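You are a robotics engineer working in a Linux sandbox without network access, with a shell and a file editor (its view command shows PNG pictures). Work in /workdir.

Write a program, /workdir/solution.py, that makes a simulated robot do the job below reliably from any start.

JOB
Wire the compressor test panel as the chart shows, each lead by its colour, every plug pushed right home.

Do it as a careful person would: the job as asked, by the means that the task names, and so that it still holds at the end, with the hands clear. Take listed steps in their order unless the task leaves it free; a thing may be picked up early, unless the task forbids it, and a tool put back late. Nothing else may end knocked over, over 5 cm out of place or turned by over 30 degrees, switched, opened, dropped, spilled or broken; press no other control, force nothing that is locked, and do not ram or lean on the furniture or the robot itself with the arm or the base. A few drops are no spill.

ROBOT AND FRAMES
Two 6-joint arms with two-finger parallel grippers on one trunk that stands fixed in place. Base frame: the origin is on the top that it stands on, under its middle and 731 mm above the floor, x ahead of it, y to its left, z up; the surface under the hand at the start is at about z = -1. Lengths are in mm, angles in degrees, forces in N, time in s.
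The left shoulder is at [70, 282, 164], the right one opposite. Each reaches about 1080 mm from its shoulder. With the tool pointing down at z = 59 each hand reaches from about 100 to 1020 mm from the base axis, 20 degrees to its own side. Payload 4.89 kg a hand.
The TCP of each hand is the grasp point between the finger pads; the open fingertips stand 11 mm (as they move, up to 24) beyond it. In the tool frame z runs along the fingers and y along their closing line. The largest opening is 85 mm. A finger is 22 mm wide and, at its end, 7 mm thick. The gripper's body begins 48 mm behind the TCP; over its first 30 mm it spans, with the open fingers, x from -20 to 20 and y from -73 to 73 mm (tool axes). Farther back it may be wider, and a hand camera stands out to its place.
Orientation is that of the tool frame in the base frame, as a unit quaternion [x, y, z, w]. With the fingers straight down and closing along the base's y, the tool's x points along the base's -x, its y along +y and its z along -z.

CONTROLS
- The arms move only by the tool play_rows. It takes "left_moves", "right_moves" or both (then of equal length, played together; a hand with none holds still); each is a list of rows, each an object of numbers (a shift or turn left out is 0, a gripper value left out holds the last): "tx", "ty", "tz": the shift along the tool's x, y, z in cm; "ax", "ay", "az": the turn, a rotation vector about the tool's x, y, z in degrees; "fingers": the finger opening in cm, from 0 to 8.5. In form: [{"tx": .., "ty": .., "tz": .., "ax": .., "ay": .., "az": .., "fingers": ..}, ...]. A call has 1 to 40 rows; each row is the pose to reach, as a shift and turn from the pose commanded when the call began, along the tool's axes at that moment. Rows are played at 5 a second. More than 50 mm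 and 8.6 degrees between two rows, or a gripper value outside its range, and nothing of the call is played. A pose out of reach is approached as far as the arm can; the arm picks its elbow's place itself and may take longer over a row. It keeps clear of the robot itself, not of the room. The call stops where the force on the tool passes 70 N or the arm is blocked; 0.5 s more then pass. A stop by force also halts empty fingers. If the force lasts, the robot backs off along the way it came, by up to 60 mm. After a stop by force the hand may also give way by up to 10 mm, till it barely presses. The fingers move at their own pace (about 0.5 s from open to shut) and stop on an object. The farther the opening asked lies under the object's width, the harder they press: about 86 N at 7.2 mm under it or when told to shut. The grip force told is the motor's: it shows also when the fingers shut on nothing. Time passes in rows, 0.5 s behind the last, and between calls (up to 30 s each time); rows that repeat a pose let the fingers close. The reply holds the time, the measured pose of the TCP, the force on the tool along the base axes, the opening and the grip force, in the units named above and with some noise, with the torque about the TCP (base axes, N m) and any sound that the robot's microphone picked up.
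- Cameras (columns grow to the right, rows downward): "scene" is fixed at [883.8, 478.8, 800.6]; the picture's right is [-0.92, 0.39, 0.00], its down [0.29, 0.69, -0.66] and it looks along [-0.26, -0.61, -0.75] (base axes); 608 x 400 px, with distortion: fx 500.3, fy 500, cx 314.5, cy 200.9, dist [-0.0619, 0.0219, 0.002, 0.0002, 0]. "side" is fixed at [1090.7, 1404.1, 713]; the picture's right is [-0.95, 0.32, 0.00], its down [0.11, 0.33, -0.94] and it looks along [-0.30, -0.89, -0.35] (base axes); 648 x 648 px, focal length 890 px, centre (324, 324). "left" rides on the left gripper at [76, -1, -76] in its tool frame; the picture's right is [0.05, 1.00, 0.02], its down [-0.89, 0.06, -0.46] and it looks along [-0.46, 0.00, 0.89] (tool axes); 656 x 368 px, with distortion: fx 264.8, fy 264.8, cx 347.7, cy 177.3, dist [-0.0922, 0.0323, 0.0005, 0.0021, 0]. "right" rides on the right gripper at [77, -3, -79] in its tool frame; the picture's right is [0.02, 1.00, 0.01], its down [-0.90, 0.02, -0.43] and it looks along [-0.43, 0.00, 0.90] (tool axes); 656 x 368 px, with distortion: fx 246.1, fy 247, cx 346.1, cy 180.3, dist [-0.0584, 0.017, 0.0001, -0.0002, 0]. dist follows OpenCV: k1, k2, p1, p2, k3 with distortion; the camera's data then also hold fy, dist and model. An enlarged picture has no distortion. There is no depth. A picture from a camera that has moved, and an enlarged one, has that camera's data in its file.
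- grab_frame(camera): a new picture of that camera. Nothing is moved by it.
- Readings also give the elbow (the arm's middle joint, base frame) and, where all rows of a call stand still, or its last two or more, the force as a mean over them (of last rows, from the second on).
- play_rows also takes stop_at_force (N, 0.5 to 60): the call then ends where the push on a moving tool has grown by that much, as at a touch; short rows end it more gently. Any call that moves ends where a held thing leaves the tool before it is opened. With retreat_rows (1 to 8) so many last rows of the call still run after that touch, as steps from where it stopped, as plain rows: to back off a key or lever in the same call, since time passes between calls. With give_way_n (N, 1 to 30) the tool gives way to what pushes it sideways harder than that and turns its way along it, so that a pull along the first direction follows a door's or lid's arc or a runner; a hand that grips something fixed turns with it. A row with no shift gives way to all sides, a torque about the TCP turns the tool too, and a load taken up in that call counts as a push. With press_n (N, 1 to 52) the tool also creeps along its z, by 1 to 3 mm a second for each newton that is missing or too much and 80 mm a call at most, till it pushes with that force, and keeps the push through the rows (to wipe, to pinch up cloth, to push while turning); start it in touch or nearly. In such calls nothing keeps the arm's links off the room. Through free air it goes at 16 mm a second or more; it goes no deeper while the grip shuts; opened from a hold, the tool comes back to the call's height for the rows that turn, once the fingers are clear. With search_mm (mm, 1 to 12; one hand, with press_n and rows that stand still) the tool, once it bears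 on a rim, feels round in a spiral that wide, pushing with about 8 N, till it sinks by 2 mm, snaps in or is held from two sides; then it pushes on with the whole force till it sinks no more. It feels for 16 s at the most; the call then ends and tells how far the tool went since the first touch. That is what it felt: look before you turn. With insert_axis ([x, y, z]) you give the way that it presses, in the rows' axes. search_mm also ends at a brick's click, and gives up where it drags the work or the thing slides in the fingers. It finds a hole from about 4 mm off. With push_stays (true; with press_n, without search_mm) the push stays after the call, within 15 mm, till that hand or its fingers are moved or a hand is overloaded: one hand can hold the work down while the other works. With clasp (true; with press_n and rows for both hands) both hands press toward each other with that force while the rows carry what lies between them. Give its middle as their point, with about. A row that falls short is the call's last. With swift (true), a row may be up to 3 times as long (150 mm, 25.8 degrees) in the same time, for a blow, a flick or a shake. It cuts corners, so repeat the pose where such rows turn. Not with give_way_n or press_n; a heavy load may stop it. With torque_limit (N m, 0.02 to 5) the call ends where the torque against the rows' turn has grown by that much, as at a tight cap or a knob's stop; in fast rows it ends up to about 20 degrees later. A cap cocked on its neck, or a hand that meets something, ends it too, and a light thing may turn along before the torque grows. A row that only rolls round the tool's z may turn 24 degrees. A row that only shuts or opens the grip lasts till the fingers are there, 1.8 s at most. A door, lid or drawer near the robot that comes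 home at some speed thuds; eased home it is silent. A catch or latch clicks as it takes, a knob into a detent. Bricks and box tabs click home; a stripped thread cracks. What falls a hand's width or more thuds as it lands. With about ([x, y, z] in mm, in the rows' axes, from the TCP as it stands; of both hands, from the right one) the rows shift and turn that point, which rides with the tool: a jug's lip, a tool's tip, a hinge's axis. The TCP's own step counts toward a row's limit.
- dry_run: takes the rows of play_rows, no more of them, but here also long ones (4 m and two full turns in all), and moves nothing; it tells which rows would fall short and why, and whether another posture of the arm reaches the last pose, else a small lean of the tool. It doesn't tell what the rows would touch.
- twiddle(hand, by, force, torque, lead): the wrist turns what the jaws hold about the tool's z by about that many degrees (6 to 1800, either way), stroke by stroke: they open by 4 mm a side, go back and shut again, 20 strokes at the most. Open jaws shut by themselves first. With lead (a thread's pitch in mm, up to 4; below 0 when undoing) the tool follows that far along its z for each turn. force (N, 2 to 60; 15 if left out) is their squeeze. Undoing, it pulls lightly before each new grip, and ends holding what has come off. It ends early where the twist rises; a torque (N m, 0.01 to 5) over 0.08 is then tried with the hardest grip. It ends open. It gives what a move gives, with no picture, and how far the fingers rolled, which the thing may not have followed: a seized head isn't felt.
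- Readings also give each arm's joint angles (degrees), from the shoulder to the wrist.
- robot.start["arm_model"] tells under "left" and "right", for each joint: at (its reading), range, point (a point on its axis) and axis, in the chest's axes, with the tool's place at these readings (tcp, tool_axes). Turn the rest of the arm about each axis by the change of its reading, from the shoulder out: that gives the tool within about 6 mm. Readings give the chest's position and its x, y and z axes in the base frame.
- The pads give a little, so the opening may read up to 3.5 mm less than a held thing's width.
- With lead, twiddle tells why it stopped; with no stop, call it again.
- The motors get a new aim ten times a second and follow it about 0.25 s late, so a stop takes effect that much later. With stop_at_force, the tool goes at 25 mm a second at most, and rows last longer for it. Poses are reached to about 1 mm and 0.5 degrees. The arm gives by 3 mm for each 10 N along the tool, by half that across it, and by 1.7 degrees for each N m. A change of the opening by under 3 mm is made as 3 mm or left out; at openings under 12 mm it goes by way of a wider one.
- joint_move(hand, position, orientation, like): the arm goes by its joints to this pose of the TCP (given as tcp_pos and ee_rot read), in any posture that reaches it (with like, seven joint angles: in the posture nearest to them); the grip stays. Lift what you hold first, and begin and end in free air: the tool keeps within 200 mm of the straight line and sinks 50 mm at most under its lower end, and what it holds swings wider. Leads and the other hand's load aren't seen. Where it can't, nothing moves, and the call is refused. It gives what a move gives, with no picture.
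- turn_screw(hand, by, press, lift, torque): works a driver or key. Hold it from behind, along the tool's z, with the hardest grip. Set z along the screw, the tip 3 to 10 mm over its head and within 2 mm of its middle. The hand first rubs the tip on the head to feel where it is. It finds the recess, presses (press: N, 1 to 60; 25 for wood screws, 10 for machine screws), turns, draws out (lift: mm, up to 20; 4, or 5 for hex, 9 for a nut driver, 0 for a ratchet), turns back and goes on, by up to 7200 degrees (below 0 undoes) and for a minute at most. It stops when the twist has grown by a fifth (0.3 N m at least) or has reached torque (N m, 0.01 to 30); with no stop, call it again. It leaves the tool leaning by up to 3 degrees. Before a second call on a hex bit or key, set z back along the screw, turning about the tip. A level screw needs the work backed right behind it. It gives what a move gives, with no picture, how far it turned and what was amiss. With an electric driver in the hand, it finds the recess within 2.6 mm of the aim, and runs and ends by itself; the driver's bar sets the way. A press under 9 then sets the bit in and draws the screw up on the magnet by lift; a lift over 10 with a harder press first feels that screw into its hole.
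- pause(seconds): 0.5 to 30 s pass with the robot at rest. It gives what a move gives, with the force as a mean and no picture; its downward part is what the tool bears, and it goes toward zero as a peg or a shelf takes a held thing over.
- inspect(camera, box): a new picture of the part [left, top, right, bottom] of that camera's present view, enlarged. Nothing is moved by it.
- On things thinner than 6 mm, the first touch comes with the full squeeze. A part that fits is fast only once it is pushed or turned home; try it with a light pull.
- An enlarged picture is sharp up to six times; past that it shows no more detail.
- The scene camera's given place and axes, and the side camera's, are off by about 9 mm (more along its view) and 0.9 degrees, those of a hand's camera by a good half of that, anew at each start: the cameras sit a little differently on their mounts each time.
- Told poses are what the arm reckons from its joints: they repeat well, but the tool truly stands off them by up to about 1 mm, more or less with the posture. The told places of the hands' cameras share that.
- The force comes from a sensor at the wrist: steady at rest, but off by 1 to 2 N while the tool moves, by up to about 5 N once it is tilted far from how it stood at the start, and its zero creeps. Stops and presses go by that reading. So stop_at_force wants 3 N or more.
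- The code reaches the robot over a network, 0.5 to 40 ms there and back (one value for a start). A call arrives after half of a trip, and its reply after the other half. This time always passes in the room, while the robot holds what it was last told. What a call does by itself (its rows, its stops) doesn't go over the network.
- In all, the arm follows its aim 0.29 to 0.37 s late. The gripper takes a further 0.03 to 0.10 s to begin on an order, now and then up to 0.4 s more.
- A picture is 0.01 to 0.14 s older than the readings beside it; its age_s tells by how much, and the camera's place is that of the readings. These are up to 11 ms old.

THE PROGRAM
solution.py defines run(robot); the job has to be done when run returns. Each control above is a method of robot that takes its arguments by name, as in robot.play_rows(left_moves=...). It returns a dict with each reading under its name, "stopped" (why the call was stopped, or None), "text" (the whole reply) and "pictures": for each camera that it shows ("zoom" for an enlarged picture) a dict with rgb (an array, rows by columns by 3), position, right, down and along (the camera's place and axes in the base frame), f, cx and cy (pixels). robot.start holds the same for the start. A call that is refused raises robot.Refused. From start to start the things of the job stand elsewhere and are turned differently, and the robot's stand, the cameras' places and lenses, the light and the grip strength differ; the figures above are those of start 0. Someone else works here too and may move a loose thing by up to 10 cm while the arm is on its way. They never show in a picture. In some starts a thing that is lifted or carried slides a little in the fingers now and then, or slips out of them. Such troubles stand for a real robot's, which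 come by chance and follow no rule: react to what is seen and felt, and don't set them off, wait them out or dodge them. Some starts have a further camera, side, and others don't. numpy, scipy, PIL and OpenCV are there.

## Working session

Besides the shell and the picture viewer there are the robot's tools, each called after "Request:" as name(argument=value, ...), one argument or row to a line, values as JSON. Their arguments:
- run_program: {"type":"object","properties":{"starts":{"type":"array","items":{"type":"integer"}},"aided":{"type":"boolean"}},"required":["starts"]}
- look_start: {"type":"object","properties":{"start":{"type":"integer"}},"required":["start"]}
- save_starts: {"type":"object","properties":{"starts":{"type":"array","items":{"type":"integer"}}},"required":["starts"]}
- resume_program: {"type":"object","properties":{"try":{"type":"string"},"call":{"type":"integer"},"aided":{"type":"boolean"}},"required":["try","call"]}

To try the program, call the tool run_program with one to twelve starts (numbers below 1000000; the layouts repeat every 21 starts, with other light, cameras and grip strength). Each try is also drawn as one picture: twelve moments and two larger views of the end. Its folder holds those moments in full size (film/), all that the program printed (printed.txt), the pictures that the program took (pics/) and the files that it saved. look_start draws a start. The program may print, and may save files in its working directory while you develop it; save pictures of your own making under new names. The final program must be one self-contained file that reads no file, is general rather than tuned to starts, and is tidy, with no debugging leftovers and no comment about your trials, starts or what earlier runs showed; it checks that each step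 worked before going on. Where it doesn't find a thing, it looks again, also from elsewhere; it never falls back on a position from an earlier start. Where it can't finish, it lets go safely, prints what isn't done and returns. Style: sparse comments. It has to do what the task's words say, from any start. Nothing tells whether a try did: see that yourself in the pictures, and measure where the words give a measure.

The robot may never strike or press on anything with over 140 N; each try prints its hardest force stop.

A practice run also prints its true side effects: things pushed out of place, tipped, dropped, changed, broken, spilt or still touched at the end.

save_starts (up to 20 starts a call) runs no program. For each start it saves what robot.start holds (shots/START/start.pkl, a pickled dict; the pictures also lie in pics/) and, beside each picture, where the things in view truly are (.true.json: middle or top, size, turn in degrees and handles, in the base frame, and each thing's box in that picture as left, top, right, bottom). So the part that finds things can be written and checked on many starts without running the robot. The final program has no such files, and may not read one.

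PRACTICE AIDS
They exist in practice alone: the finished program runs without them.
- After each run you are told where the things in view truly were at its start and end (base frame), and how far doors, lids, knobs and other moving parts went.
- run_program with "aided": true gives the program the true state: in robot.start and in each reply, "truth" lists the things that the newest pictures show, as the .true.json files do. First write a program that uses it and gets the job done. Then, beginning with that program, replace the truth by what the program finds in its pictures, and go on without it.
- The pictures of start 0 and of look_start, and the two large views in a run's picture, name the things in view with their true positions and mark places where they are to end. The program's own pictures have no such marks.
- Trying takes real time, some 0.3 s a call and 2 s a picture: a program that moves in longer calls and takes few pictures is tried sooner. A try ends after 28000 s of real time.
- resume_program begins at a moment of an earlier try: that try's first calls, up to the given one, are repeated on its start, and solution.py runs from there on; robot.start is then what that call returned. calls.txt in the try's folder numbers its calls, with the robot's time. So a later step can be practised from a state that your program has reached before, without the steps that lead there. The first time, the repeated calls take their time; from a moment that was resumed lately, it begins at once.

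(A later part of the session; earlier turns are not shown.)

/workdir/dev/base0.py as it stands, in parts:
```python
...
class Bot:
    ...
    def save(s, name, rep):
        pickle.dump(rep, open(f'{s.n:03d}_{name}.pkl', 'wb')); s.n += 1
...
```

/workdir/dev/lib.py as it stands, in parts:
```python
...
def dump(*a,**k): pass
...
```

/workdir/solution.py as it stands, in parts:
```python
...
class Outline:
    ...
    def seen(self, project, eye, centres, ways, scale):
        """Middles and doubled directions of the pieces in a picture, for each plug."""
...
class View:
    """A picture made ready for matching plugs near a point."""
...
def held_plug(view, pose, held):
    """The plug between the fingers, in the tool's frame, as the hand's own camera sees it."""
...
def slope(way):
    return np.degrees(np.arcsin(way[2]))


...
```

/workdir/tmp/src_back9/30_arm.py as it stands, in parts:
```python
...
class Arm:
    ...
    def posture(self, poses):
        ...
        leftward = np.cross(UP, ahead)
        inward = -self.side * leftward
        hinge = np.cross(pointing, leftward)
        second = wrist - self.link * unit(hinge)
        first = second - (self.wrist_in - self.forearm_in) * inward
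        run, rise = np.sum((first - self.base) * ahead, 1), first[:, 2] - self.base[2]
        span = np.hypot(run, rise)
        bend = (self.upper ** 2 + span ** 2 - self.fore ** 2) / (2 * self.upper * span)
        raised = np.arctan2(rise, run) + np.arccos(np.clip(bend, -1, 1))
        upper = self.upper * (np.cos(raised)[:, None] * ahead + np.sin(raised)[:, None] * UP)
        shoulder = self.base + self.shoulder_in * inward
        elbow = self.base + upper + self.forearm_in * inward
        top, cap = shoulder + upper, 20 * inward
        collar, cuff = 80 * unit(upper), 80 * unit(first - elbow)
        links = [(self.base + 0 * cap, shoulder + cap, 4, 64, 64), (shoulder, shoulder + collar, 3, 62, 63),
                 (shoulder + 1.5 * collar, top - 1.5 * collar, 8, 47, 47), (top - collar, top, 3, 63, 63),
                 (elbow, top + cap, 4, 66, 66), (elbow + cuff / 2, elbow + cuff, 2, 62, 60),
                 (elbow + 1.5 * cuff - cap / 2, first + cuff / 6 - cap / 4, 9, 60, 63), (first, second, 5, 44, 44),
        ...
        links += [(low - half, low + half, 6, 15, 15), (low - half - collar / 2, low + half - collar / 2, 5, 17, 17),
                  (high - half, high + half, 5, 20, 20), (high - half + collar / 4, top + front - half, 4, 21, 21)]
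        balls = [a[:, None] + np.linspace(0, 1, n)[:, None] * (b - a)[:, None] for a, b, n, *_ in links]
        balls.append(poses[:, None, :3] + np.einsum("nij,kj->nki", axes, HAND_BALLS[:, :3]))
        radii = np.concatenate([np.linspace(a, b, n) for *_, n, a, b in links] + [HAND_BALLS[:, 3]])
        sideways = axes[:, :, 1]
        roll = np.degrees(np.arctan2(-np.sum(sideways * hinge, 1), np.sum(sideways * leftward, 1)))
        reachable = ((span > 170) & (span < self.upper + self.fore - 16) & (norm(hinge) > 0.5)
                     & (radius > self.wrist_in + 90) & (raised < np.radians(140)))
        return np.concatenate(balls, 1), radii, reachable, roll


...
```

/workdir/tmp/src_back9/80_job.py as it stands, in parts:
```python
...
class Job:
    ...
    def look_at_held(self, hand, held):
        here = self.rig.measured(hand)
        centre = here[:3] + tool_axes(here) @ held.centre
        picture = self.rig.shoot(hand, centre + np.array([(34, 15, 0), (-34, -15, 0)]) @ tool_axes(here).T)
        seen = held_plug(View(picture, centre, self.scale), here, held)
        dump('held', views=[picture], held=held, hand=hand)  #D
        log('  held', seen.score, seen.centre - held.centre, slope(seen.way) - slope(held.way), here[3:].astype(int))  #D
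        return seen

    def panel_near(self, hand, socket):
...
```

```bash
cd /workdir && python - <<'E'
import re
p='src/30_arm.py'; s=open(p).read()
s=s.replace("raised = np.arctan2","elevation = np.arctan2").replace("np.cos(raised)","np.cos(elevation)").replace("np.sin(raised)","np.sin(elevation)").replace("(raised < np","(elevation < np")
open(p,'w').write(s)
p='src/80_job.py'; s=open(p).read()
a="""        seen = held_plug(View(picture, centre, self.scale), here, held)
        dump('held', views=[picture], held=held, hand=hand)  #D
        log('  held', seen.score, seen.centre - held.centre, slope(seen.way) - slope(held.way), here[3:].astype(int))  #D
        return seen
"""
b="""        dump('held', views=[picture], held=held, hand=hand)  #D
        return held_plug(View(picture, centre, self.scale), here, held)
"""
assert a in s
open(p,'w').write(s.replace(a,b))
E
./build.sh final && awk 'length>120' solution.py && python - <<'E'
import ast,collections,re
src=open('/workdir/solution.py').read()
t=ast.parse(src)
words=collections.Counter(re.findall(r'[A-Za-z_]\w*',src))
for n in ast.walk(t):
    if isinstance(n,(ast.FunctionDef,ast.ClassDef)) and words[n.name]<2: print('unused',n.name)
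    if isinstance(n,ast.Name) and isinstance(n.ctx,ast.Store) and words[n.id]<2: print('unused var',n.id,n.lineno)
    if isinstance(n,ast.FunctionDef):
        st={x.id for x in ast.walk(n) if isinstance(x,ast.Name) and isinstance(x.ctx,ast.Store)}|{a.arg for a in n.args.args}
        ld={x.id for x in ast.walk(n) if isinstance(x,ast.Name) and isinstance(x.ctx,ast.Load)}
        u=st-ld-{'_','self'}
        if u: print(n.name,u)
import builtins,symtable
g={x for x in dir(builtins)}
tab=symtable.symtable(src,'s','exec')
top={s.get_name() for s in tab.get_symbols() if s.is_assigned() or s.is_imported() or s.is_namespace()}
def walk(tb):
    for s in tb.get_symbols():
        if s.is_global() and s.is_referenced() and s.get_name() not in top|g: print('undefined',s.get_name(),tb.get_name())
    for c in tb.get_children(): walk(c)
walk(tab)
E
md5sum solution.py
```

```text
2080 solution.py
1ca9586ff733e3b74677537acc405a07  solution.py
```

Request:
run_program(
  starts=[147,148,149,150,151,152,153,154,155,156,157,158],
)

```text
start 147: the program ran to its end; ended at 637 s after 325 calls; force stops 0; side effects: none; picture: runs/047_start147/film.png
truly, at the start (base frame, mm): black test lead middle [604.0, 94.0, 13.0]; black bullet plug middle [508.0, 70.0, 17.0], turned 100.0 degrees; black bullet plug middle [508.0, 110.0, 17.0], turned 98.0 degrees; red test lead middle [637.0, -157.0, 13.0]; red bullet plug middle [588.0, -173.0, 20.0], turned 73.0 degrees; red bullet plug middle [527.0, -199.0, 17.0], turned 100.0 degrees; yellow test lead middle [611.0, 146.0, 13.0]; yellow bullet plug middle [510.0, 143.0, 17.0], turned 88.0 degrees; yellow bullet plug middle [523.0, 176.0, 17.0], turned 59.0 degrees; blue test lead middle [627.0, -132.0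, 16.0]; blue bullet plug middle [544.0, -178.0, 17.0], turned 70.0 degrees; blue bullet plug middle [527.0, -124.0, 16.0], turned 112.0 degrees; white test lead middle [613.0, -81.0, 16.0]; white bullet plug middle [516.0, -32.0, 16.0], turned 56.0 degrees; white bullet plug middle [564.0, -7.0, 16.0], turned 53.0 degrees; compressor test panel middle [441.0, -12.0, 46.0], turned 93.0 degrees
truly, at the end (base frame, mm): black test lead middle [588.0, -127.0, 28.0]; black bullet plug middle [500.0, -187.0, 51.0], turned 94.0 degrees; black bullet plug middle [494.0, -69.0, 50.0], turned 92.0 degrees; red test lead middle [572.0, -90.0, 29.0]; red bullet plug middle [493.0, -37.0, 50.0], turned 90.0 degrees; red bullet plug middle [499.0, -154.0, 50.0], turned 94.0 degrees; yellow test lead middle [579.0, -30.0, 30.0]; yellow bullet plug middle [498.0, -121.0, 51.0], turned 94.0 degrees; yellow bullet plug middle [488.0, 49.0, 51.0], turned 93.0 degrees; blue test lead middle [577.0, 48.0, 41.0]; blue bullet plug middle [486.0, 82.0, 51.0], turned 91.0 degrees; blue bullet plug middle [491.0, -3.0, 51.0], turned 93.0 degrees; white test lead middle [575.0, 128.0, 32.0]; white bullet plug middle [485.0, 115.0, 51.0], turned 93.0 degrees; white bullet plug middle [482.0, 167.0, 51.0], turned 93.0 degrees; compressor test panel middle [441.0, -13.0, 46.0], turned 93.0 degrees
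All plugs are home.

start 148: the program ran to its end; ended at 595 s after 317 calls; force stops 0; side effects: none; picture: runs/047_start148/film.png
truly, at the start (base frame, mm): black test lead middle [590.0, 73.0, 13.0]; black bullet plug middle [503.0, 35.0, 16.0], turned 118.0 degrees; black bullet plug middle [487.0, 73.0, 16.0], turned 99.0 degrees; red test lead middle [647.0, -174.0, 15.0]; red bullet plug middle [589.0, -235.0, 16.0], turned 108.0 degrees; red bullet plug middle [553.0, -231.0, 16.0], turned 136.0 degrees; yellow test lead middle [584.0, 176.0, 13.0]; yellow bullet plug middle [529.0, 115.0, 16.0], turned 140.0 degrees; yellow bullet plug middle [489.0, 119.0, 16.0], turned 125.0 degrees; blue test lead middle [633.0, -132.0, 14.0]; blue bullet plug middle [556.0, -136.0, 16.0], turned 92.0 degrees; blue bullet plug middle [537.0, -183.0, 16.0], turned 132.0 degrees; white test lead middle [580.0, -47.0, 13.0]; white bullet plug middle [492.0, -102.0, 16.0], turned 95.0 degrees; white bullet plug middle [488.0, -49.0, 16.0], turned 130.0 degrees; compressor test panel middle [413.0, -57.0, 47.0], turned 99.0 degrees
truly, at the end (base frame, mm): black test lead middle [573.0, -151.0, 31.0]; black bullet plug middle [495.0, -236.0, 53.0], turned 99.0 degrees; black bullet plug middle [475.0, -111.0, 53.0], turned 99.0 degrees; red test lead middle [555.0, -123.0, 33.0]; red bullet plug middle [470.0, -76.0, 53.0], turned 98.0 degrees; red bullet plug middle [489.0, -201.0, 53.0], turned 99.0 degrees; yellow test lead middle [552.0, -54.0, 38.0]; yellow bullet plug middle [455.0, 14.0, 53.0], turned -81.0 degrees; yellow bullet plug middle [484.0, -166.0, 53.0], turned 99.0 degrees; blue test lead middle [549.0, 3.0, 32.0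]; blue bullet plug middle [464.0, -41.0, 53.0], turned 99.0 degrees; blue bullet plug middle [450.0, 49.0, 53.0], turned 98.0 degrees; white test lead middle [533.0, 124.0, 31.0]; white bullet plug middle [444.0, 84.0, 53.0], turned 99.0 degrees; white bullet plug middle [436.0, 139.0, 53.0], turned 99.0 degrees; compressor test panel middle [412.0, -57.0, 47.0], turned 99.0 degrees
All plugs are home.

start 149: the program ran to its end; ended at 609 s after 322 calls; force stops 0; side effects: none; picture: runs/047_start149/film.png
truly, at the start (base frame, mm): black test lead middle [654.0, 137.0, 9.0]; black bullet plug middle [578.0, 89.0, 12.0], turned 122.0 degrees; black bullet plug middle [548.0, 135.0, 12.0], turned 107.0 degrees; red test lead middle [625.0, -141.0, 9.0]; red bullet plug middle [524.0, -189.0, 12.0], turned 110.0 degrees; red bullet plug middle [538.0, -124.0, 12.0], turned 92.0 degrees; yellow test lead middle [629.0, 242.0, 7.0]; yellow bullet plug middle [550.0, 174.0, 12.0], turned 103.0 degrees; yellow bullet plug middle [544.0, 219.0, 12.0], turned 135.0 degrees; blue test lead middle [601.0, -47.0, 9.0]; blue bullet plug middle [511.0, -123.0, 12.0], turned 149.0 degrees; blue bullet plug middle [565.0, -89.0, 12.0], turned 139.0 degrees; white test lead middle [635.0, 28.0, 9.0]; white bullet plug middle [520.0, 14.0, 12.0], turned 97.0 degrees; white bullet plug middle [563.0, 51.0, 12.0], turned 89.0 degrees; compressor test panel middle [435.0, 5.0, 40.0], turned 95.0 degrees
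truly, at the end (base frame, mm): black test lead middle [585.0, -100.0, 29.0]; black bullet plug middle [498.0, -160.0, 45.0], turned 95.0 degrees; black bullet plug middle [488.0, -47.0, 45.0], turned 95.0 degrees; red test lead middle [581.0, -64.0, 25.0]; red bullet plug middle [496.0, -128.0, 45.0], turned 96.0 degrees; red bullet plug middle [486.0, -15.0, 45.0], turned 95.0 degrees; yellow test lead middle [571.0, -5.0, 25.0]; yellow bullet plug middle [493.0, -96.0, 45.0], turned 96.0 degrees; yellow bullet plug middle [478.0, 66.0, 45.0], turned 95.0 degrees; blue test lead middle [567.0, 80.0, 23.0]; blue bullet plug middle [484.0, 17.0, 44.0], turned 96.0 degrees; blue bullet plug middle [477.0, 98.0, 45.0], turned 95.0 degrees; white test lead middle [561.0, 174.0, 26.0]; white bullet plug middle [472.0, 129.0, 45.0], turned 95.0 degrees; white bullet plug middle [468.0, 179.0, 45.0], turned 95.0 degrees; compressor test panel middle [435.0, 5.0, 40.0], turned 95.0 degrees
All plugs are home.

start 150: the program ran to its end; ended at 606 s after 317 calls; force stops 0; side effects: none; picture: runs/047_start150/film.png
truly, at the start (base frame, mm): black test lead middle [610.0, 108.0, 9.0]; black bullet plug middle [551.0, 68.0, 13.0], turned 97.0 degrees; black bullet plug middle [482.0, 123.0, 13.0], turned 88.0 degrees; red test lead middle [637.0, -209.0, 9.0]; red bullet plug middle [593.0, -166.0, 13.0], turned 29.0 degrees; red bullet plug middle [533.0, -212.0, 13.0], turned 50.0 degrees; yellow test lead middle [566.0, 242.0, 6.0]; yellow bullet plug middle [522.0, 166.0, 13.0], turned 118.0 degrees; yellow bullet plug middle [488.0, 172.0, 13.0], turned 153.0 degrees; blue test lead middle [616.0, -26.0, 10.0]; blue bullet plug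 middle [589.0, -107.0, 13.0], turned 137.0 degrees; blue bullet plug middle [545.0, -112.0, 13.0], turned 152.0 degrees; white test lead middle [592.0, -15.0, 9.0]; white bullet plug middle [502.0, -46.0, 13.0], turned 54.0 degrees; white bullet plug middle [501.0, -2.0, 13.0], turned 120.0 degrees; blue shirt middle [440.0, -507.0, 42.0], its own corners (two of the hem, then the upper outer ends) [[414.0, -417.0, 1.0], [461.0, -514.0, -1.0], [298.0, -453.0, 10.0], [486.0, -428.0, -1.0]], the middle of its top edge [430.0, -622.0, 3.0], 12% lying open
truly, at the end (base frame, mm): black test lead middle [602.0, -126.0, 25.0]; black bullet plug middle [526.0, -204.0, 49.0], turned 103.0 degrees; black bullet plug middle [500.0, -81.0, 49.0], turned 101.0 degrees; red test lead middle [578.0, -88.0, 26.0]; red bullet plug middle [493.0, -47.0, 49.0], turned 100.0 degrees; red bullet plug middle [518.0, -170.0, 49.0], turned 103.0 degrees; yellow test lead middle [576.0, -29.0, 27.0]; yellow bullet plug middle [511.0, -135.0, 49.0], turned 102.0 degrees; yellow bullet plug middle [473.0, 42.0, 49.0], turned 101.0 degrees; blue test lead middle [567.0, 54.0, 29.0]; blue bullet plug middle [485.0, -12.0, 49.0], turned 102.0 degrees; blue bullet plug middle [465.0, 76.0, 49.0], turned 102.0 degrees; white test lead middle [543.0, 164.0, 39.0]; white bullet plug middle [447.0, 165.0, 49.0], turned -77.0 degrees; white bullet plug middle [458.0, 111.0, 49.0], turned 102.0 degrees; compressor test panel middle [433.0, -31.0, 44.0], turned 102.0 degrees
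All plugs are home.

start 151: the program ran to its end; ended at 674 s after 328 calls; force stops 0; side effects: none; picture: runs/047_start151/film.png
truly, at the start (base frame, mm): black test lead middle [632.0, 50.0, 6.0]; black bullet plug middle [535.0, 7.0, 9.0], turned 90.0 degrees; black bullet plug middle [536.0, 81.0, 9.0], turned 84.0 degrees; red test lead middle [653.0, -239.0, 6.0]; red bullet plug middle [568.0, -254.0, 9.0], turned 67.0 degrees; red bullet plug middle [549.0, -200.0, 9.0], turned 95.0 degrees; yellow test lead middle [604.0, 128.0, 6.0]; yellow bullet plug middle [528.0, 135.0, 9.0], turned 44.0 degrees; yellow bullet plug middle [503.0, 165.0, 9.0], turned 93.0 degrees; blue test lead middle [609.0, -140.0, 6.0]; blue bullet plug middle [507.0, -130.0, 9.0], turned 65.0 degrees; blue bullet plug middle [525.0, -118.0, 9.0], turned 95.0 degrees; white test lead middle [602.0, 12.0, 7.0]; white bullet plug middle [544.0, -81.0, 9.0], turned 123.0 degrees; white bullet plug middle [488.0, 27.0, 9.0], turned 115.0 degrees; compressor test panel middle [425.0, -53.0, 38.0], turned 95.0 degrees
truly, at the end (base frame, mm): black test lead middle [568.0, -151.0, 22.0]; black bullet plug middle [484.0, -219.0, 43.0], turned 96.0 degrees; black bullet plug middle [471.0, -102.0, 43.0], turned 96.0 degrees; red test lead middle [552.0, -124.0, 24.0]; red bullet plug middle [467.0, -69.0, 43.0], turned 96.0 degrees; red bullet plug middle [480.0, -186.0, 43.0], turned 98.0 degrees; yellow test lead middle [553.0, -65.0, 24.0]; yellow bullet plug middle [477.0, -153.0, 43.0], turned 97.0 degrees; yellow bullet plug middle [458.0, 16.0, 43.0], turned 96.0 degrees; blue test lead middle [543.0, 11.0, 24.0]; blue bullet plug middle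 [455.0, 49.0, 43.0], turned 96.0 degrees; blue bullet plug middle [463.0, -35.0, 43.0], turned 97.0 degrees; white test lead middle [536.0, 111.0, 25.0]; white bullet plug middle [445.0, 134.0, 43.0], turned 96.0 degrees; white bullet plug middle [450.0, 83.0, 43.0], turned 97.0 degrees; compressor test panel middle [414.0, -48.0, 38.0], turned 96.0 degrees
All plugs are home.

start 152: the program ran to its end; ended at 675 s after 337 calls; force stops 0; side effects: none; picture: runs/047_start152/film.png
truly, at the start (base frame, mm): black test lead middle [416.0, 107.0, 11.0]; black bullet plug middle [352.0, 0.0, 13.0], turned 140.0 degrees; black bullet plug middle [342.0, 89.0, 13.0], turned 150.0 degrees; red test lead middle [572.0, -120.0, 10.0]; red bullet plug middle [512.0, -192.0, 13.0], turned 131.0 degrees; red bullet plug middle [487.0, -178.0, 13.0], turned 127.0 degrees; yellow test lead middle [381.0, 182.0, 9.0]; yellow bullet plug middle [326.0, 159.0, 15.0], turned 82.0 degrees; yellow bullet plug middle [277.0, 140.0, 13.0], turned 126.0 degrees; blue test lead middle [522.0, -83.0, 10.0]; blue bullet plug middle [442.0, -154.0, 13.0], turned 116.0 degrees; blue bullet plug middle [447.0, -125.0, 13.0], turned 126.0 degrees; white test lead middle [449.0, 33.0, 10.0]; white bullet plug middle [401.0, -81.0, 13.0], turned 162.0 degrees; white bullet plug middle [352.0, 40.0, 13.0], turned 129.0 degrees; blue shirt middle [498.0, -529.0, 42.0], its own corners (two of the hem, then the upper outer ends) [[441.0, -454.0, 2.0], [520.0, -528.0, 0.0], [346.0, -529.0, 10.0], [512.0, -439.0, 0.0]], the middle of its top edge [529.0, -640.0, 3.0], 12% lying open
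truly, at the end (base frame, mm): black test lead middle [494.0, -119.0, 26.0]; black bullet plug middle [450.0, -221.0, 48.0], turned 122.0 degrees; black bullet plug middle [387.0, -117.0, 48.0], turned 121.0 degrees; red test lead middle [469.0, -102.0, 27.0]; red bullet plug middle [369.0, -88.0, 48.0], turned 120.0 degrees; red bullet plug middle [432.0, -192.0, 48.0], turned 123.0 degrees; yellow test lead middle [435.0, -37.0, 35.0]; yellow bullet plug middle [324.0, -12.0, 48.0], turned -59.0 degrees; yellow bullet plug middle [414.0, -163.0, 48.0], turned 121.0 degrees; blue test lead middle [403.0, 18.0, 31.0]; blue bullet plug middle [305.0, 16.0, 48.0], turned 120.0 degrees; blue bullet plug middle [351.0, -58.0, 48.0], turned 122.0 degrees; white test lead middle [359.0, 102.0, 28.0]; white bullet plug middle [287.0, 46.0, 48.0], turned 121.0 degrees; white bullet plug middle [259.0, 92.0, 49.0], turned 122.0 degrees; compressor test panel middle [310.0, -92.0, 43.0], turned 121.0 degrees
All plugs are home.

start 153: the program ran to its end; ended at 664 s after 327 calls; force stops 0; side effects: none; picture: runs/047_start153/film.png
truly, at the start (base frame, mm): black test lead middle [435.0, 174.0, 8.0]; black bullet plug middle [406.0, 74.0, 12.0], turned 174.0 degrees; black bullet plug middle [356.0, 119.0, 12.0], turned 130.0 degrees; red test lead middle [554.0, -122.0, 8.0]; red bullet plug middle [473.0, -186.0, 12.0], turned 88.0 degrees; red bullet plug middle [460.0, -134.0, 12.0], turned 130.0 degrees; yellow test lead middle [332.0, 249.0, 5.0]; yellow bullet plug middle [337.0, 160.0, 12.0], turned 158.0 degrees; yellow bullet plug middle [247.0, 163.0, 12.0], turned 137.0 degrees; blue test lead middle [490.0, -9.0, 8.0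]; blue bullet plug middle [471.0, -69.0, 12.0], turned 135.0 degrees; blue bullet plug middle [400.0, -93.0, 12.0], turned 168.0 degrees; white test lead middle [464.0, 47.0, 8.0]; white bullet plug middle [393.0, -27.0, 12.0], turned 123.0 degrees; white bullet plug middle [360.0, 64.0, 12.0], turned 69.0 degrees; compressor test panel middle [303.0, -60.0, 43.0], turned 123.0 degrees
truly, at the end (base frame, mm): black test lead middle [490.0, -91.0, 26.0]; black bullet plug middle [447.0, -194.0, 49.0], turned 122.0 degrees; black bullet plug middle [381.0, -86.0, 48.0], turned 121.0 degrees; red test lead middle [460.0, -68.0, 27.0]; red bullet plug middle [362.0, -55.0, 48.0], turned 119.0 degrees; red bullet plug middle [428.0, -164.0, 49.0], turned 122.0 degrees; yellow test lead middle [437.0, -11.0, 33.0]; yellow bullet plug middle [410.0, -133.0, 49.0], turned 122.0 degrees; yellow bullet plug middle [314.0, 23.0, 49.0], turned 121.0 degrees; blue test lead middle [384.0, 75.0, 36.0]; blue bullet plug middle [296.0, 54.0, 48.0], turned -58.0 degrees; blue bullet plug middle [344.0, -24.0, 49.0], turned 122.0 degrees; white test lead middle [341.0, 153.0, 35.0]; white bullet plug middle [248.0, 132.0, 49.0], turned -64.0 degrees; white bullet plug middle [277.0, 84.0, 49.0], turned 121.0 degrees; compressor test panel middle [301.0, -59.0, 43.0], turned 121.0 degrees
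All plugs are home.

start 154: the program ran to its end; ended at 626 s after 329 calls; force stops 0; side effects: none; picture: runs/047_start154/film.png
truly, at the start (base frame, mm): black test lead middle [584.0, 82.0, 7.0]; black bullet plug middle [531.0, 25.0, 10.0], turned 67.0 degrees; black bullet plug middle [471.0, 91.0, 10.0], turned 85.0 degrees; red test lead middle [658.0, -213.0, 8.0]; red bullet plug middle [576.0, -220.0, 10.0], turned 95.0 degrees; red bullet plug middle [562.0, -249.0, 10.0], turned 100.0 degrees; yellow test lead middle [575.0, 111.0, 7.0]; yellow bullet plug middle [499.0, 64.0, 10.0], turned 94.0 degrees; yellow bullet plug middle [475.0, 164.0, 10.0], turned 53.0 degrees; blue test lead middle [608.0, -134.0, 7.0]; blue bullet plug middle [511.0, -196.0, 10.0], turned 120.0 degrees; blue bullet plug middle [547.0, -138.0, 10.0], turned 166.0 degrees; white test lead middle [602.0, -69.0, 8.0]; white bullet plug middle [504.0, -105.0, 10.0], turned 116.0 degrees; white bullet plug middle [512.0, -46.0, 10.0], turned 96.0 degrees; compressor test panel middle [408.0, -69.0, 38.0], turned 103.0 degrees
truly, at the end (base frame, mm): black test lead middle [565.0, -144.0, 22.0]; black bullet plug middle [491.0, -224.0, 42.0], turned 103.0 degrees; black bullet plug middle [465.0, -114.0, 42.0], turned 102.0 degrees; red test lead middle [544.0, -115.0, 22.0]; red bullet plug middle [458.0, -84.0, 42.0], turned 100.0 degrees; red bullet plug middle [483.0, -193.0, 42.0], turned 105.0 degrees; yellow test lead middle [537.0, -61.0, 34.0]; yellow bullet plug middle [439.0, -4.0, 42.0], turned -77.0 degrees; yellow bullet plug middle [476.0, -162.0, 42.0], turned 104.0 degrees; blue test lead middle [528.0, 4.0, 32.0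]; blue bullet plug middle [432.0, 27.0, 42.0], turned -75.0 degrees; blue bullet plug middle [450.0, -52.0, 43.0], turned 104.0 degrees; white test lead middle [505.0, 90.0, 22.0]; white bullet plug middle [413.0, 107.0, 43.0], turned 104.0 degrees; white bullet plug middle [425.0, 58.0, 42.0], turned 103.0 degrees; compressor test panel middle [405.0, -70.0, 38.0], turned 103.0 degrees
All plugs are home.

start 155: the program ran to its end; ended at 621 s after 322 calls; force stops 0; side effects: none; picture: runs/047_start155/film.png
truly, at the start (base frame, mm): black test lead middle [427.0, 139.0, 14.0]; black bullet plug middle [366.0, 62.0, 17.0], turned 100.0 degrees; black bullet plug middle [328.0, 121.0, 17.0], turned 106.0 degrees; red test lead middle [576.0, -99.0, 14.0]; red bullet plug middle [488.0, -150.0, 17.0], turned 115.0 degrees; red bullet plug middle [491.0, -124.0, 17.0], turned 127.0 degrees; yellow test lead middle [341.0, 186.0, 15.0]; yellow bullet plug middle [250.0, 188.0, 17.0], turned 106.0 degrees; yellow bullet plug middle [257.0, 142.0, 17.0], turned 123.0 degrees; blue test lead middle [537.0, 2.0, 14.0]; blue bullet plug middle [489.0, -60.0, 17.0], turned 121.0 degrees; blue bullet plug middle [452.0, -69.0, 17.0], turned 134.0 degrees; white test lead middle [475.0, 87.0, 17.0]; white bullet plug middle [418.0, 30.0, 17.0], turned 117.0 degrees; white bullet plug middle [425.0, -2.0, 18.0], turned 149.0 degrees; blue shirt middle [559.0, -477.0, 48.0], its own corners (two of the hem, then the upper outer ends) [[493.0, -411.0, 9.0], [581.0, -473.0, 5.0], [409.0, -499.0, 16.0], [561.0, -386.0, 5.0]], the middle of its top edge [606.0, -582.0, 9.0], 12% lying open
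truly, at the end (base frame, mm): black test lead middle [490.0, -60.0, 38.0]; black bullet plug middle [381.0, -70.0, 50.0], turned 130.0 degrees; black bullet plug middle [453.0, -155.0, 50.0], turned -49.0 degrees; red test lead middle [464.0, -27.0, 31.0]; red bullet plug middle [433.0, -131.0, 49.0], turned 130.0 degrees; red bullet plug middle [361.0, -46.0, 50.0], turned 130.0 degrees; yellow test lead middle [416.0, 4.0, 32.0]; yellow bullet plug middle [310.0, 15.0, 50.0], turned 129.0 degrees; yellow bullet plug middle [412.0, -107.0, 49.0], turned 130.0 degrees; blue test lead middle [377.0, 64.0, 29.0]; blue bullet plug middle [290.0, 39.0, 49.0], turned 128.0 degrees; blue bullet plug middle [341.0, -22.0, 49.0], turned 130.0 degrees; white test lead middle [318.0, 150.0, 32.0]; white bullet plug middle [270.0, 63.0, 49.0], turned 129.0 degrees; white bullet plug middle [239.0, 101.0, 49.0], turned 130.0 degrees; compressor test panel middle [309.0, -58.0, 45.0], turned 130.0 degrees
All plugs are home.

start 156: the program ran to its end; ended at 607 s after 317 calls; force stops 0; side effects: none; picture: runs/047_start156/film.png
truly, at the start (base frame, mm): black test lead middle [596.0, 14.0, 14.0]; black bullet plug middle [483.0, 28.0, 18.0], turned 69.0 degrees; black bullet plug middle [525.0, 55.0, 18.0], turned 72.0 degrees; red test lead middle [633.0, -218.0, 14.0]; red bullet plug middle [552.0, -246.0, 18.0], turned 91.0 degrees; red bullet plug middle [526.0, -228.0, 18.0], turned 94.0 degrees; yellow test lead middle [593.0, 152.0, 14.0]; yellow bullet plug middle [557.0, 141.0, 18.0], turned 84.0 degrees; yellow bullet plug middle [490.0, 81.0, 18.0], turned 149.0 degrees; blue test lead middle [605.0, -113.0, 14.0]; blue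 bullet plug middle [547.0, -181.0, 18.0], turned 146.0 degrees; blue bullet plug middle [505.0, -153.0, 18.0], turned 122.0 degrees; white test lead middle [617.0, -42.0, 14.0]; white bullet plug middle [527.0, -64.0, 18.0], turned 103.0 degrees; white bullet plug middle [512.0, -40.0, 18.0], turned 94.0 degrees; compressor test panel middle [419.0, -68.0, 49.0], turned 94.0 degrees
truly, at the end (base frame, mm): black test lead middle [572.0, -178.0, 31.0]; black bullet plug middle [487.0, -250.0, 54.0], turned 95.0 degrees; black bullet plug middle [477.0, -126.0, 54.0], turned 95.0 degrees; red test lead middle [570.0, -153.0, 31.0]; red bullet plug middle [484.0, -216.0, 54.0], turned 95.0 degrees; red bullet plug middle [474.0, -91.0, 53.0], turned 95.0 degrees; yellow test lead middle [554.0, -76.0, 40.0]; yellow bullet plug middle [467.0, -2.0, 54.0], turned -85.0 degrees; yellow bullet plug middle [481.0, -181.0, 54.0], turned 95.0 degrees; blue test lead middle [560.0, -17.0, 35.0]; blue bullet plug middle [471.0, -56.0, 54.0], turned 95.0 degrees; blue bullet plug middle [464.0, 33.0, 54.0], turned 96.0 degrees; white test lead middle [553.0, 101.0, 42.0]; white bullet plug middle [457.0, 122.0, 54.0], turned -87.0 degrees; white bullet plug middle [462.0, 68.0, 54.0], turned 94.0 degrees; compressor test panel middle [419.0, -68.0, 49.0], turned 94.0 degrees
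All plugs are home.

start 157: the program ran to its end; ended at 716 s after 354 calls; force stops 0; side effects: none; picture: runs/047_start157/film.png
truly, at the start (base frame, mm): black test lead middle [542.0, 96.0, 7.0]; black bullet plug middle [467.0, 26.0, 10.0], turned 135.0 degrees; black bullet plug middle [458.0, 64.0, 10.0], turned 136.0 degrees; red test lead middle [678.0, -188.0, 7.0]; red bullet plug middle [621.0, -235.0, 10.0], turned 89.0 degrees; red bullet plug middle [557.0, -195.0, 10.0], turned 106.0 degrees; yellow test lead middle [569.0, 201.0, 7.0]; yellow bullet plug middle [479.0, 147.0, 10.0], turned 119.0 degrees; yellow bullet plug middle [484.0, 180.0, 10.0], turned 112.0 degrees; blue test lead middle [654.0, -137.0, 9.0]; blue bullet plug middle [566.0, -173.0, 10.0], turned 94.0 degrees; blue bullet plug middle [552.0, -101.0, 10.0], turned 72.0 degrees; white test lead middle [603.0, 44.0, 7.0]; white bullet plug middle [535.0, -39.0, 10.0], turned 139.0 degrees; white bullet plug middle [520.0, 18.0, 10.0], turned 141.0 degrees; compressor test panel middle [420.0, -59.0, 38.0], turned 106.0 degrees
truly, at the end (base frame, mm): black test lead middle [577.0, -124.0, 33.0]; black bullet plug middle [477.0, -101.0, 43.0], turned -74.0 degrees; black bullet plug middle [508.0, -209.0, 43.0], turned 106.0 degrees; red test lead middle [559.0, -103.0, 24.0]; red bullet plug middle [469.0, -70.0, 43.0], turned 105.0 degrees; red bullet plug middle [499.0, -178.0, 43.0], turned 107.0 degrees; yellow test lead middle [547.0, -45.0, 30.0]; yellow bullet plug middle [447.0, 8.0, 43.0], turned 87.0 degrees; yellow bullet plug middle [491.0, -148.0, 43.0], turned 106.0 degrees; blue test lead middle [531.0, 22.0, 26.0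]; blue bullet plug middle [438.0, 38.0, 43.0], turned 105.0 degrees; blue bullet plug middle [460.0, -39.0, 43.0], turned 107.0 degrees; white test lead middle [514.0, 101.0, 23.0]; white bullet plug middle [430.0, 68.0, 42.0], turned 105.0 degrees; white bullet plug middle [416.0, 117.0, 43.0], turned 106.0 degrees; compressor test panel middle [416.0, -59.0, 38.0], turned 106.0 degrees
All plugs are home.

start 158: the program ran to its end; ended at 645 s after 329 calls; force stops 0; side effects: none; picture: runs/047_start158/film.png
truly, at the start (base frame, mm): black test lead middle [598.0, 46.0, 16.0]; black bullet plug middle [527.0, -19.0, 17.0], turned 124.0 degrees; black bullet plug middle [503.0, 23.0, 17.0], turned 98.0 degrees; red test lead middle [577.0, -345.0, 11.0]; red bullet plug middle [471.0, -310.0, 17.0], turned 65.0 degrees; red bullet plug middle [525.0, -283.0, 17.0], turned 35.0 degrees; yellow test lead middle [604.0, 73.0, 14.0]; yellow bullet plug middle [540.0, 81.0, 17.0], turned 46.0 degrees; yellow bullet plug middle [510.0, 54.0, 17.0], turned 101.0 degrees; blue test lead middle [598.0, -187.0, 16.0]; blue bullet plug middle [519.0, -192.0, 18.0], turned 65.0 degrees; blue bullet plug middle [502.0, -216.0, 17.0], turned 109.0 degrees; white test lead middle [558.0, -125.0, 14.0]; white bullet plug middle [461.0, -93.0, 17.0], turned 40.0 degrees; white bullet plug middle [488.0, -85.0, 17.0], turned 91.0 degrees; compressor test panel middle [392.0, -110.0, 44.0], turned 91.0 degrees
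truly, at the end (base frame, mm): black test lead middle [526.0, -207.0, 37.0]; black bullet plug middle [439.0, -164.0, 48.0], turned -88.0 degrees; black bullet plug middle [441.0, -275.0, 49.0], turned 92.0 degrees; red test lead middle [529.0, -180.0, 29.0]; red bullet plug middle [441.0, -244.0, 48.0], turned 93.0 degrees; red bullet plug middle [438.0, -134.0, 48.0], turned 89.0 degrees; yellow test lead middle [499.0, -116.0, 43.0]; yellow bullet plug middle [436.0, -54.0, 49.0], turned -88.0 degrees; yellow bullet plug middle [440.0, -213.0, 49.0], turned 92.0 degrees; blue test lead middle [528.0, -61.0, 32.0]; blue bullet plug middle [437.0, -103.0, 49.0], turned 91.0 degrees; blue bullet plug middle [435.0, -23.0, 49.0], turned 91.0 degrees; white test lead middle [519.0, 21.0, 29.0]; white bullet plug middle [433.0, 57.0, 49.0], turned 92.0 degrees; white bullet plug middle [435.0, 8.0, 49.0], turned 91.0 degrees; compressor test panel middle [390.0, -110.0, 44.0], turned 91.0 degrees
All plugs are home.
```

```bash
cd /workdir && md5sum solution.py; ls runs/047_start157 runs/047_start157/film; head -5 runs/047_start157/calls.txt; cat runs/047_start157/printed.txt; for d in runs/047_*; do echo $d snaps=$(grep -c -i snap $d/calls.txt) pops=$(grep -c -i "pop" $d/calls.txt) lean=$(grep -c -i "leant\|other arm" $d/calls.txt) thud=$(grep -c -i thud $d/calls.txt); done
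```

```text
1ca9586ff733e3b74677537acc405a07  solution.py
runs/047_start157:
calls.txt
film
film.png
pics
printed.txt
solution.py

runs/047_start157/film:
00_0s.png
01_51s.png
02_89s.png
03_111s.png
04_177s.png
05_220s.png
06_292s.png
07_363s.png
08_447s.png
09_525s.png
10_630s.png
11_716s.png
1 0.1 s inspect
2 0.1 s inspect
3 3.0 s play_rows
4 3.0 s grab_frame
5 3.0 s grab_frame
All plugs are home.
runs/047_start147 snaps=0 pops=0 lean=0 thud=0
runs/047_start148 snaps=0 pops=0 lean=0 thud=0
runs/047_start149 snaps=0 pops=0 lean=0 thud=0
runs/047_start150 snaps=0 pops=0 lean=0 thud=0
runs/047_start151 snaps=0 pops=0 lean=0 thud=0
runs/047_start152 snaps=0 pops=0 lean=0 thud=0
runs/047_start153 snaps=0 pops=0 lean=0 thud=0
runs/047_start154 snaps=0 pops=0 lean=0 thud=0
runs/047_start155 snaps=0 pops=0 lean=0 thud=0
runs/047_start156 snaps=0 pops=0 lean=0 thud=0
runs/047_start157 snaps=0 pops=0 lean=0 thud=0
runs/047_start158 snaps=0 pops=0 lean=0 thud=0
```

View /workdir/runs/047_start157/film.png

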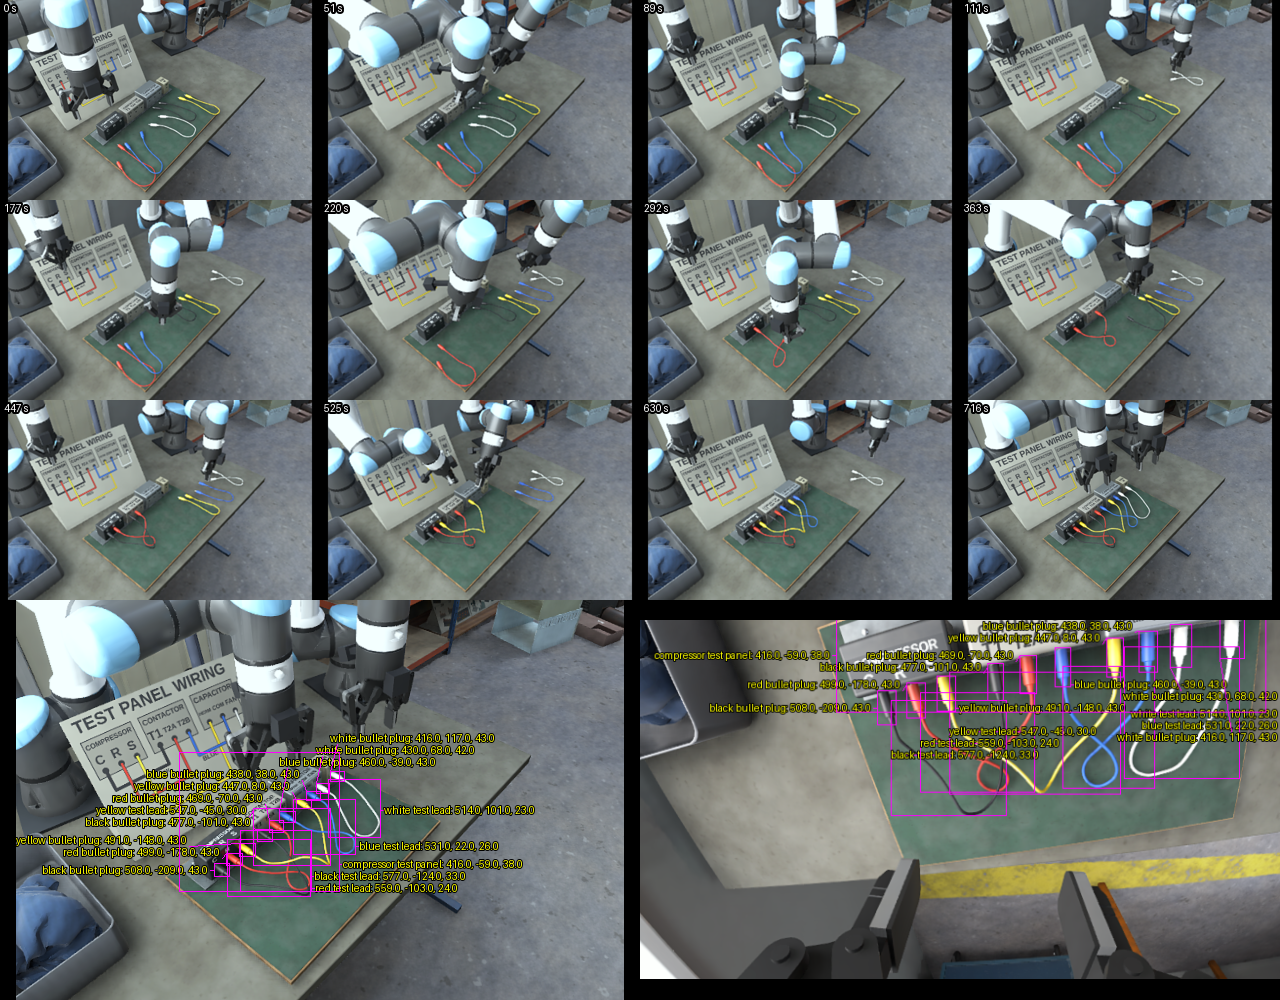

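```bash
cd /workdir && cat > tmp/depth047.py <<'E'
import numpy as np
# true end positions from run 047: panel (x, y, turn), then black, red, yellow, blue, white pairs
D={147:((441,-13,93),[(500,-187),(494,-69),(493,-37),(499,-154),(498,-121),(488,49),(486,82),(491,-3),(485,115),(482,167)]),
148:((412,-57,99),[(495,-236),(475,-111),(470,-76),(489,-201),(455,14),(484,-166),(464,-41),(450,49),(444,84),(436,139)]),
149:((435,5,95),[(498,-160),(488,-47),(496,-128),(486,-15),(493,-96),(478,66),(484,17),(477,98),(472,129),(468,179)]),
150:((433,-31,102),[(526,-204),(500,-81),(493,-47),(518,-170),(511,-135),(473,42),(485,-12),(465,76),(447,165),(458,111)]),
151:((414,-48,96),[(484,-219),(471,-102),(467,-69),(480,-186),(477,-153),(458,16),(455,49),(463,-35),(445,134),(450,83)]),
152:((310,-92,121),[(450,-221),(387,-117),(369,-88),(432,-192),(324,-12),(414,-163),(305,16),(351,-58),(287,46),(259,92)]),
153:((301,-59,121),[(447,-194),(381,-86),(362,-55),(428,-164),(410,-133),(314,23),(296,54),(344,-24),(248,132),(277,84)]),
154:((405,-70,103),[(491,-224),(465,-114),(458,-84),(483,-193),(439,-4),(476,-162),(432,27),(450,-52),(413,107),(425,58)]),
155:((309,-58,130),[(381,-70),(453,-155),(433,-131),(361,-46),(310,15),(412,-107),(290,39),(341,-22),(270,63),(239,101)]),
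156:((419,-68,94),[(487,-250),(477,-126),(484,-216),(474,-91),(467,-2),(481,-181),(471,-56),(464,33),(457,122),(462,68)]),
157:((416,-59,106),[(477,-101),(508,-209),(469,-70),(499,-178),(447,8),(491,-148),(438,38),(460,-39),(430,68),(416,117)]),
158:((390,-110,91),[(439,-164),(441,-275),(441,-244),(438,-134),(436,-54),(440,-213),(437,-103),(435,-23),(433,57),(435,8)])}
Y=np.array([-150,-122,-94,-50,-22,6,50,78,106,150.]); col=np.array(list("kkrryybbww"))
for s,((x,y,t),P) in D.items():
    P=np.array(P,float); c=P.mean(0); u=np.linalg.svd(P-c)[2][0]; u*=np.sign(u[1]); n=np.array([u[1],-u[0]])
    a=(P-c)@u; o=np.argsort(a); k,b=np.polyfit(Y,a[o],1); d=(P[o]-[x,y])@n
    print(s,''.join(col[o]),''.join(col[o])=='krykrbybww','scale %.3f'%k,'along err %.1f'%np.abs(a[o]-k*Y-b).max(),'depth/scale %.1f'%(d.mean()/k),'off row',np.round(d-d.mean(),1))
E
python tmp/depth047.py; ls runs/047_start157/pics | grep png | tail -6
python - <<'E'
import glob
from PIL import Image, ImageDraw
S=[153,157,158,149]
rows=[]
for s in S:
    f=sorted(glob.glob(f'/workdir/runs/047_start{s}/pics/*.png'))[-4:]
    rows.append([Image.open(f[i]).convert('RGB') for i in (2,0)])
w,h=rows[0][0].size; print(w,h)
W,H=760,int(760*h/w)
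m=Image.new('RGB',(2*W,len(S)*H))
for r,row in enumerate(rows):
    for c,im in enumerate(row): m.paste(im.resize((W,H)),(c*W,r*H))
    ImageDraw.Draw(m).text((4,r*H+4),str(S[r]),fill=(255,0,255))
m.save('/workdir/tmp/end047.png')
E
```

```text
147 krykrbybww True scale 1.182 along err 0.9 depth/scale 42.6 off row [-0.6  0.1  0.9 -0.4  0.3  0.1 -0.2 -0.4  0.3  0. ]
148 krykrbybww True scale 1.265 along err 0.1 depth/scale 42.6 off row [ 0.2 -0.3  0.2 -0.1  0.4 -0.1 -0.4  0.1 -0.3  0.3]
149 krykrbybww True scale 1.133 along err 0.4 depth/scale 43.0 off row [-0.6  0.2  0.1 -0.6  0.3  1.1 -0.5  1.3 -0.9 -0.5]
150 krykrbybww True scale 1.258 along err 0.5 depth/scale 43.3 off row [ 0.  -0.6 -0.1  0.5  0.8  0.3 -0.1 -0.8 -0.3  0.3]
151 krykrbybww True scale 1.185 along err 0.8 depth/scale 42.8 off row [ 0.1 -0.2  0.4  0.1 -0.3 -0.5  0.1  0.7 -0.5  0.1]
152 krykrbybww True scale 1.222 along err 0.5 depth/scale 42.9 off row [ 0.  -0.2 -0.5  0.3  0.   0.3  1.1 -0.5 -0.3 -0.3]
153 krykrbybww True scale 1.274 along err 0.6 depth/scale 42.6 off row [ 0.1 -0.5  0.3 -0.  -0.1  0.7 -0.5  0.3 -0.3 -0. ]
154 krykrbybww True scale 1.132 along err 1.0 depth/scale 42.7 off row [ 0.4 -0.4 -0.1  0.1  0.1 -0.4 -0.1  0.1  0.4 -0.2]
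155 krykrbybww True scale 1.111 along err 0.6 depth/scale 43.0 off row [ 0.4  0.4 -0.3 -0.3 -0.2 -0.2 -0.2 -0.1 -0.1  0.6]
156 krykrbybww True scale 1.246 along err 0.5 depth/scale 42.6 off row [ 0.3 -0.  -0.2  0.1 -0.1 -0.3  0.  -0.2  0.6 -0.1]
157 krykrbybww True scale 1.126 along err 0.8 depth/scale 42.4 off row [ 0.1 -0.2  0.3 -0.5  0.2 -0.   0.2 -0.3  0.1 -0. ]
158 krykrbybww True scale 1.106 along err 0.5 depth/scale 42.8 off row [-0.5  0.3  0.1  0.3  0.  -0.2 -0.  -0.2  0.5 -0.3]
372_zoom.png
373_zoom.png
382_zoom.png
383_zoom.png
384_zoom.png
385_zoom.png
656 373
```

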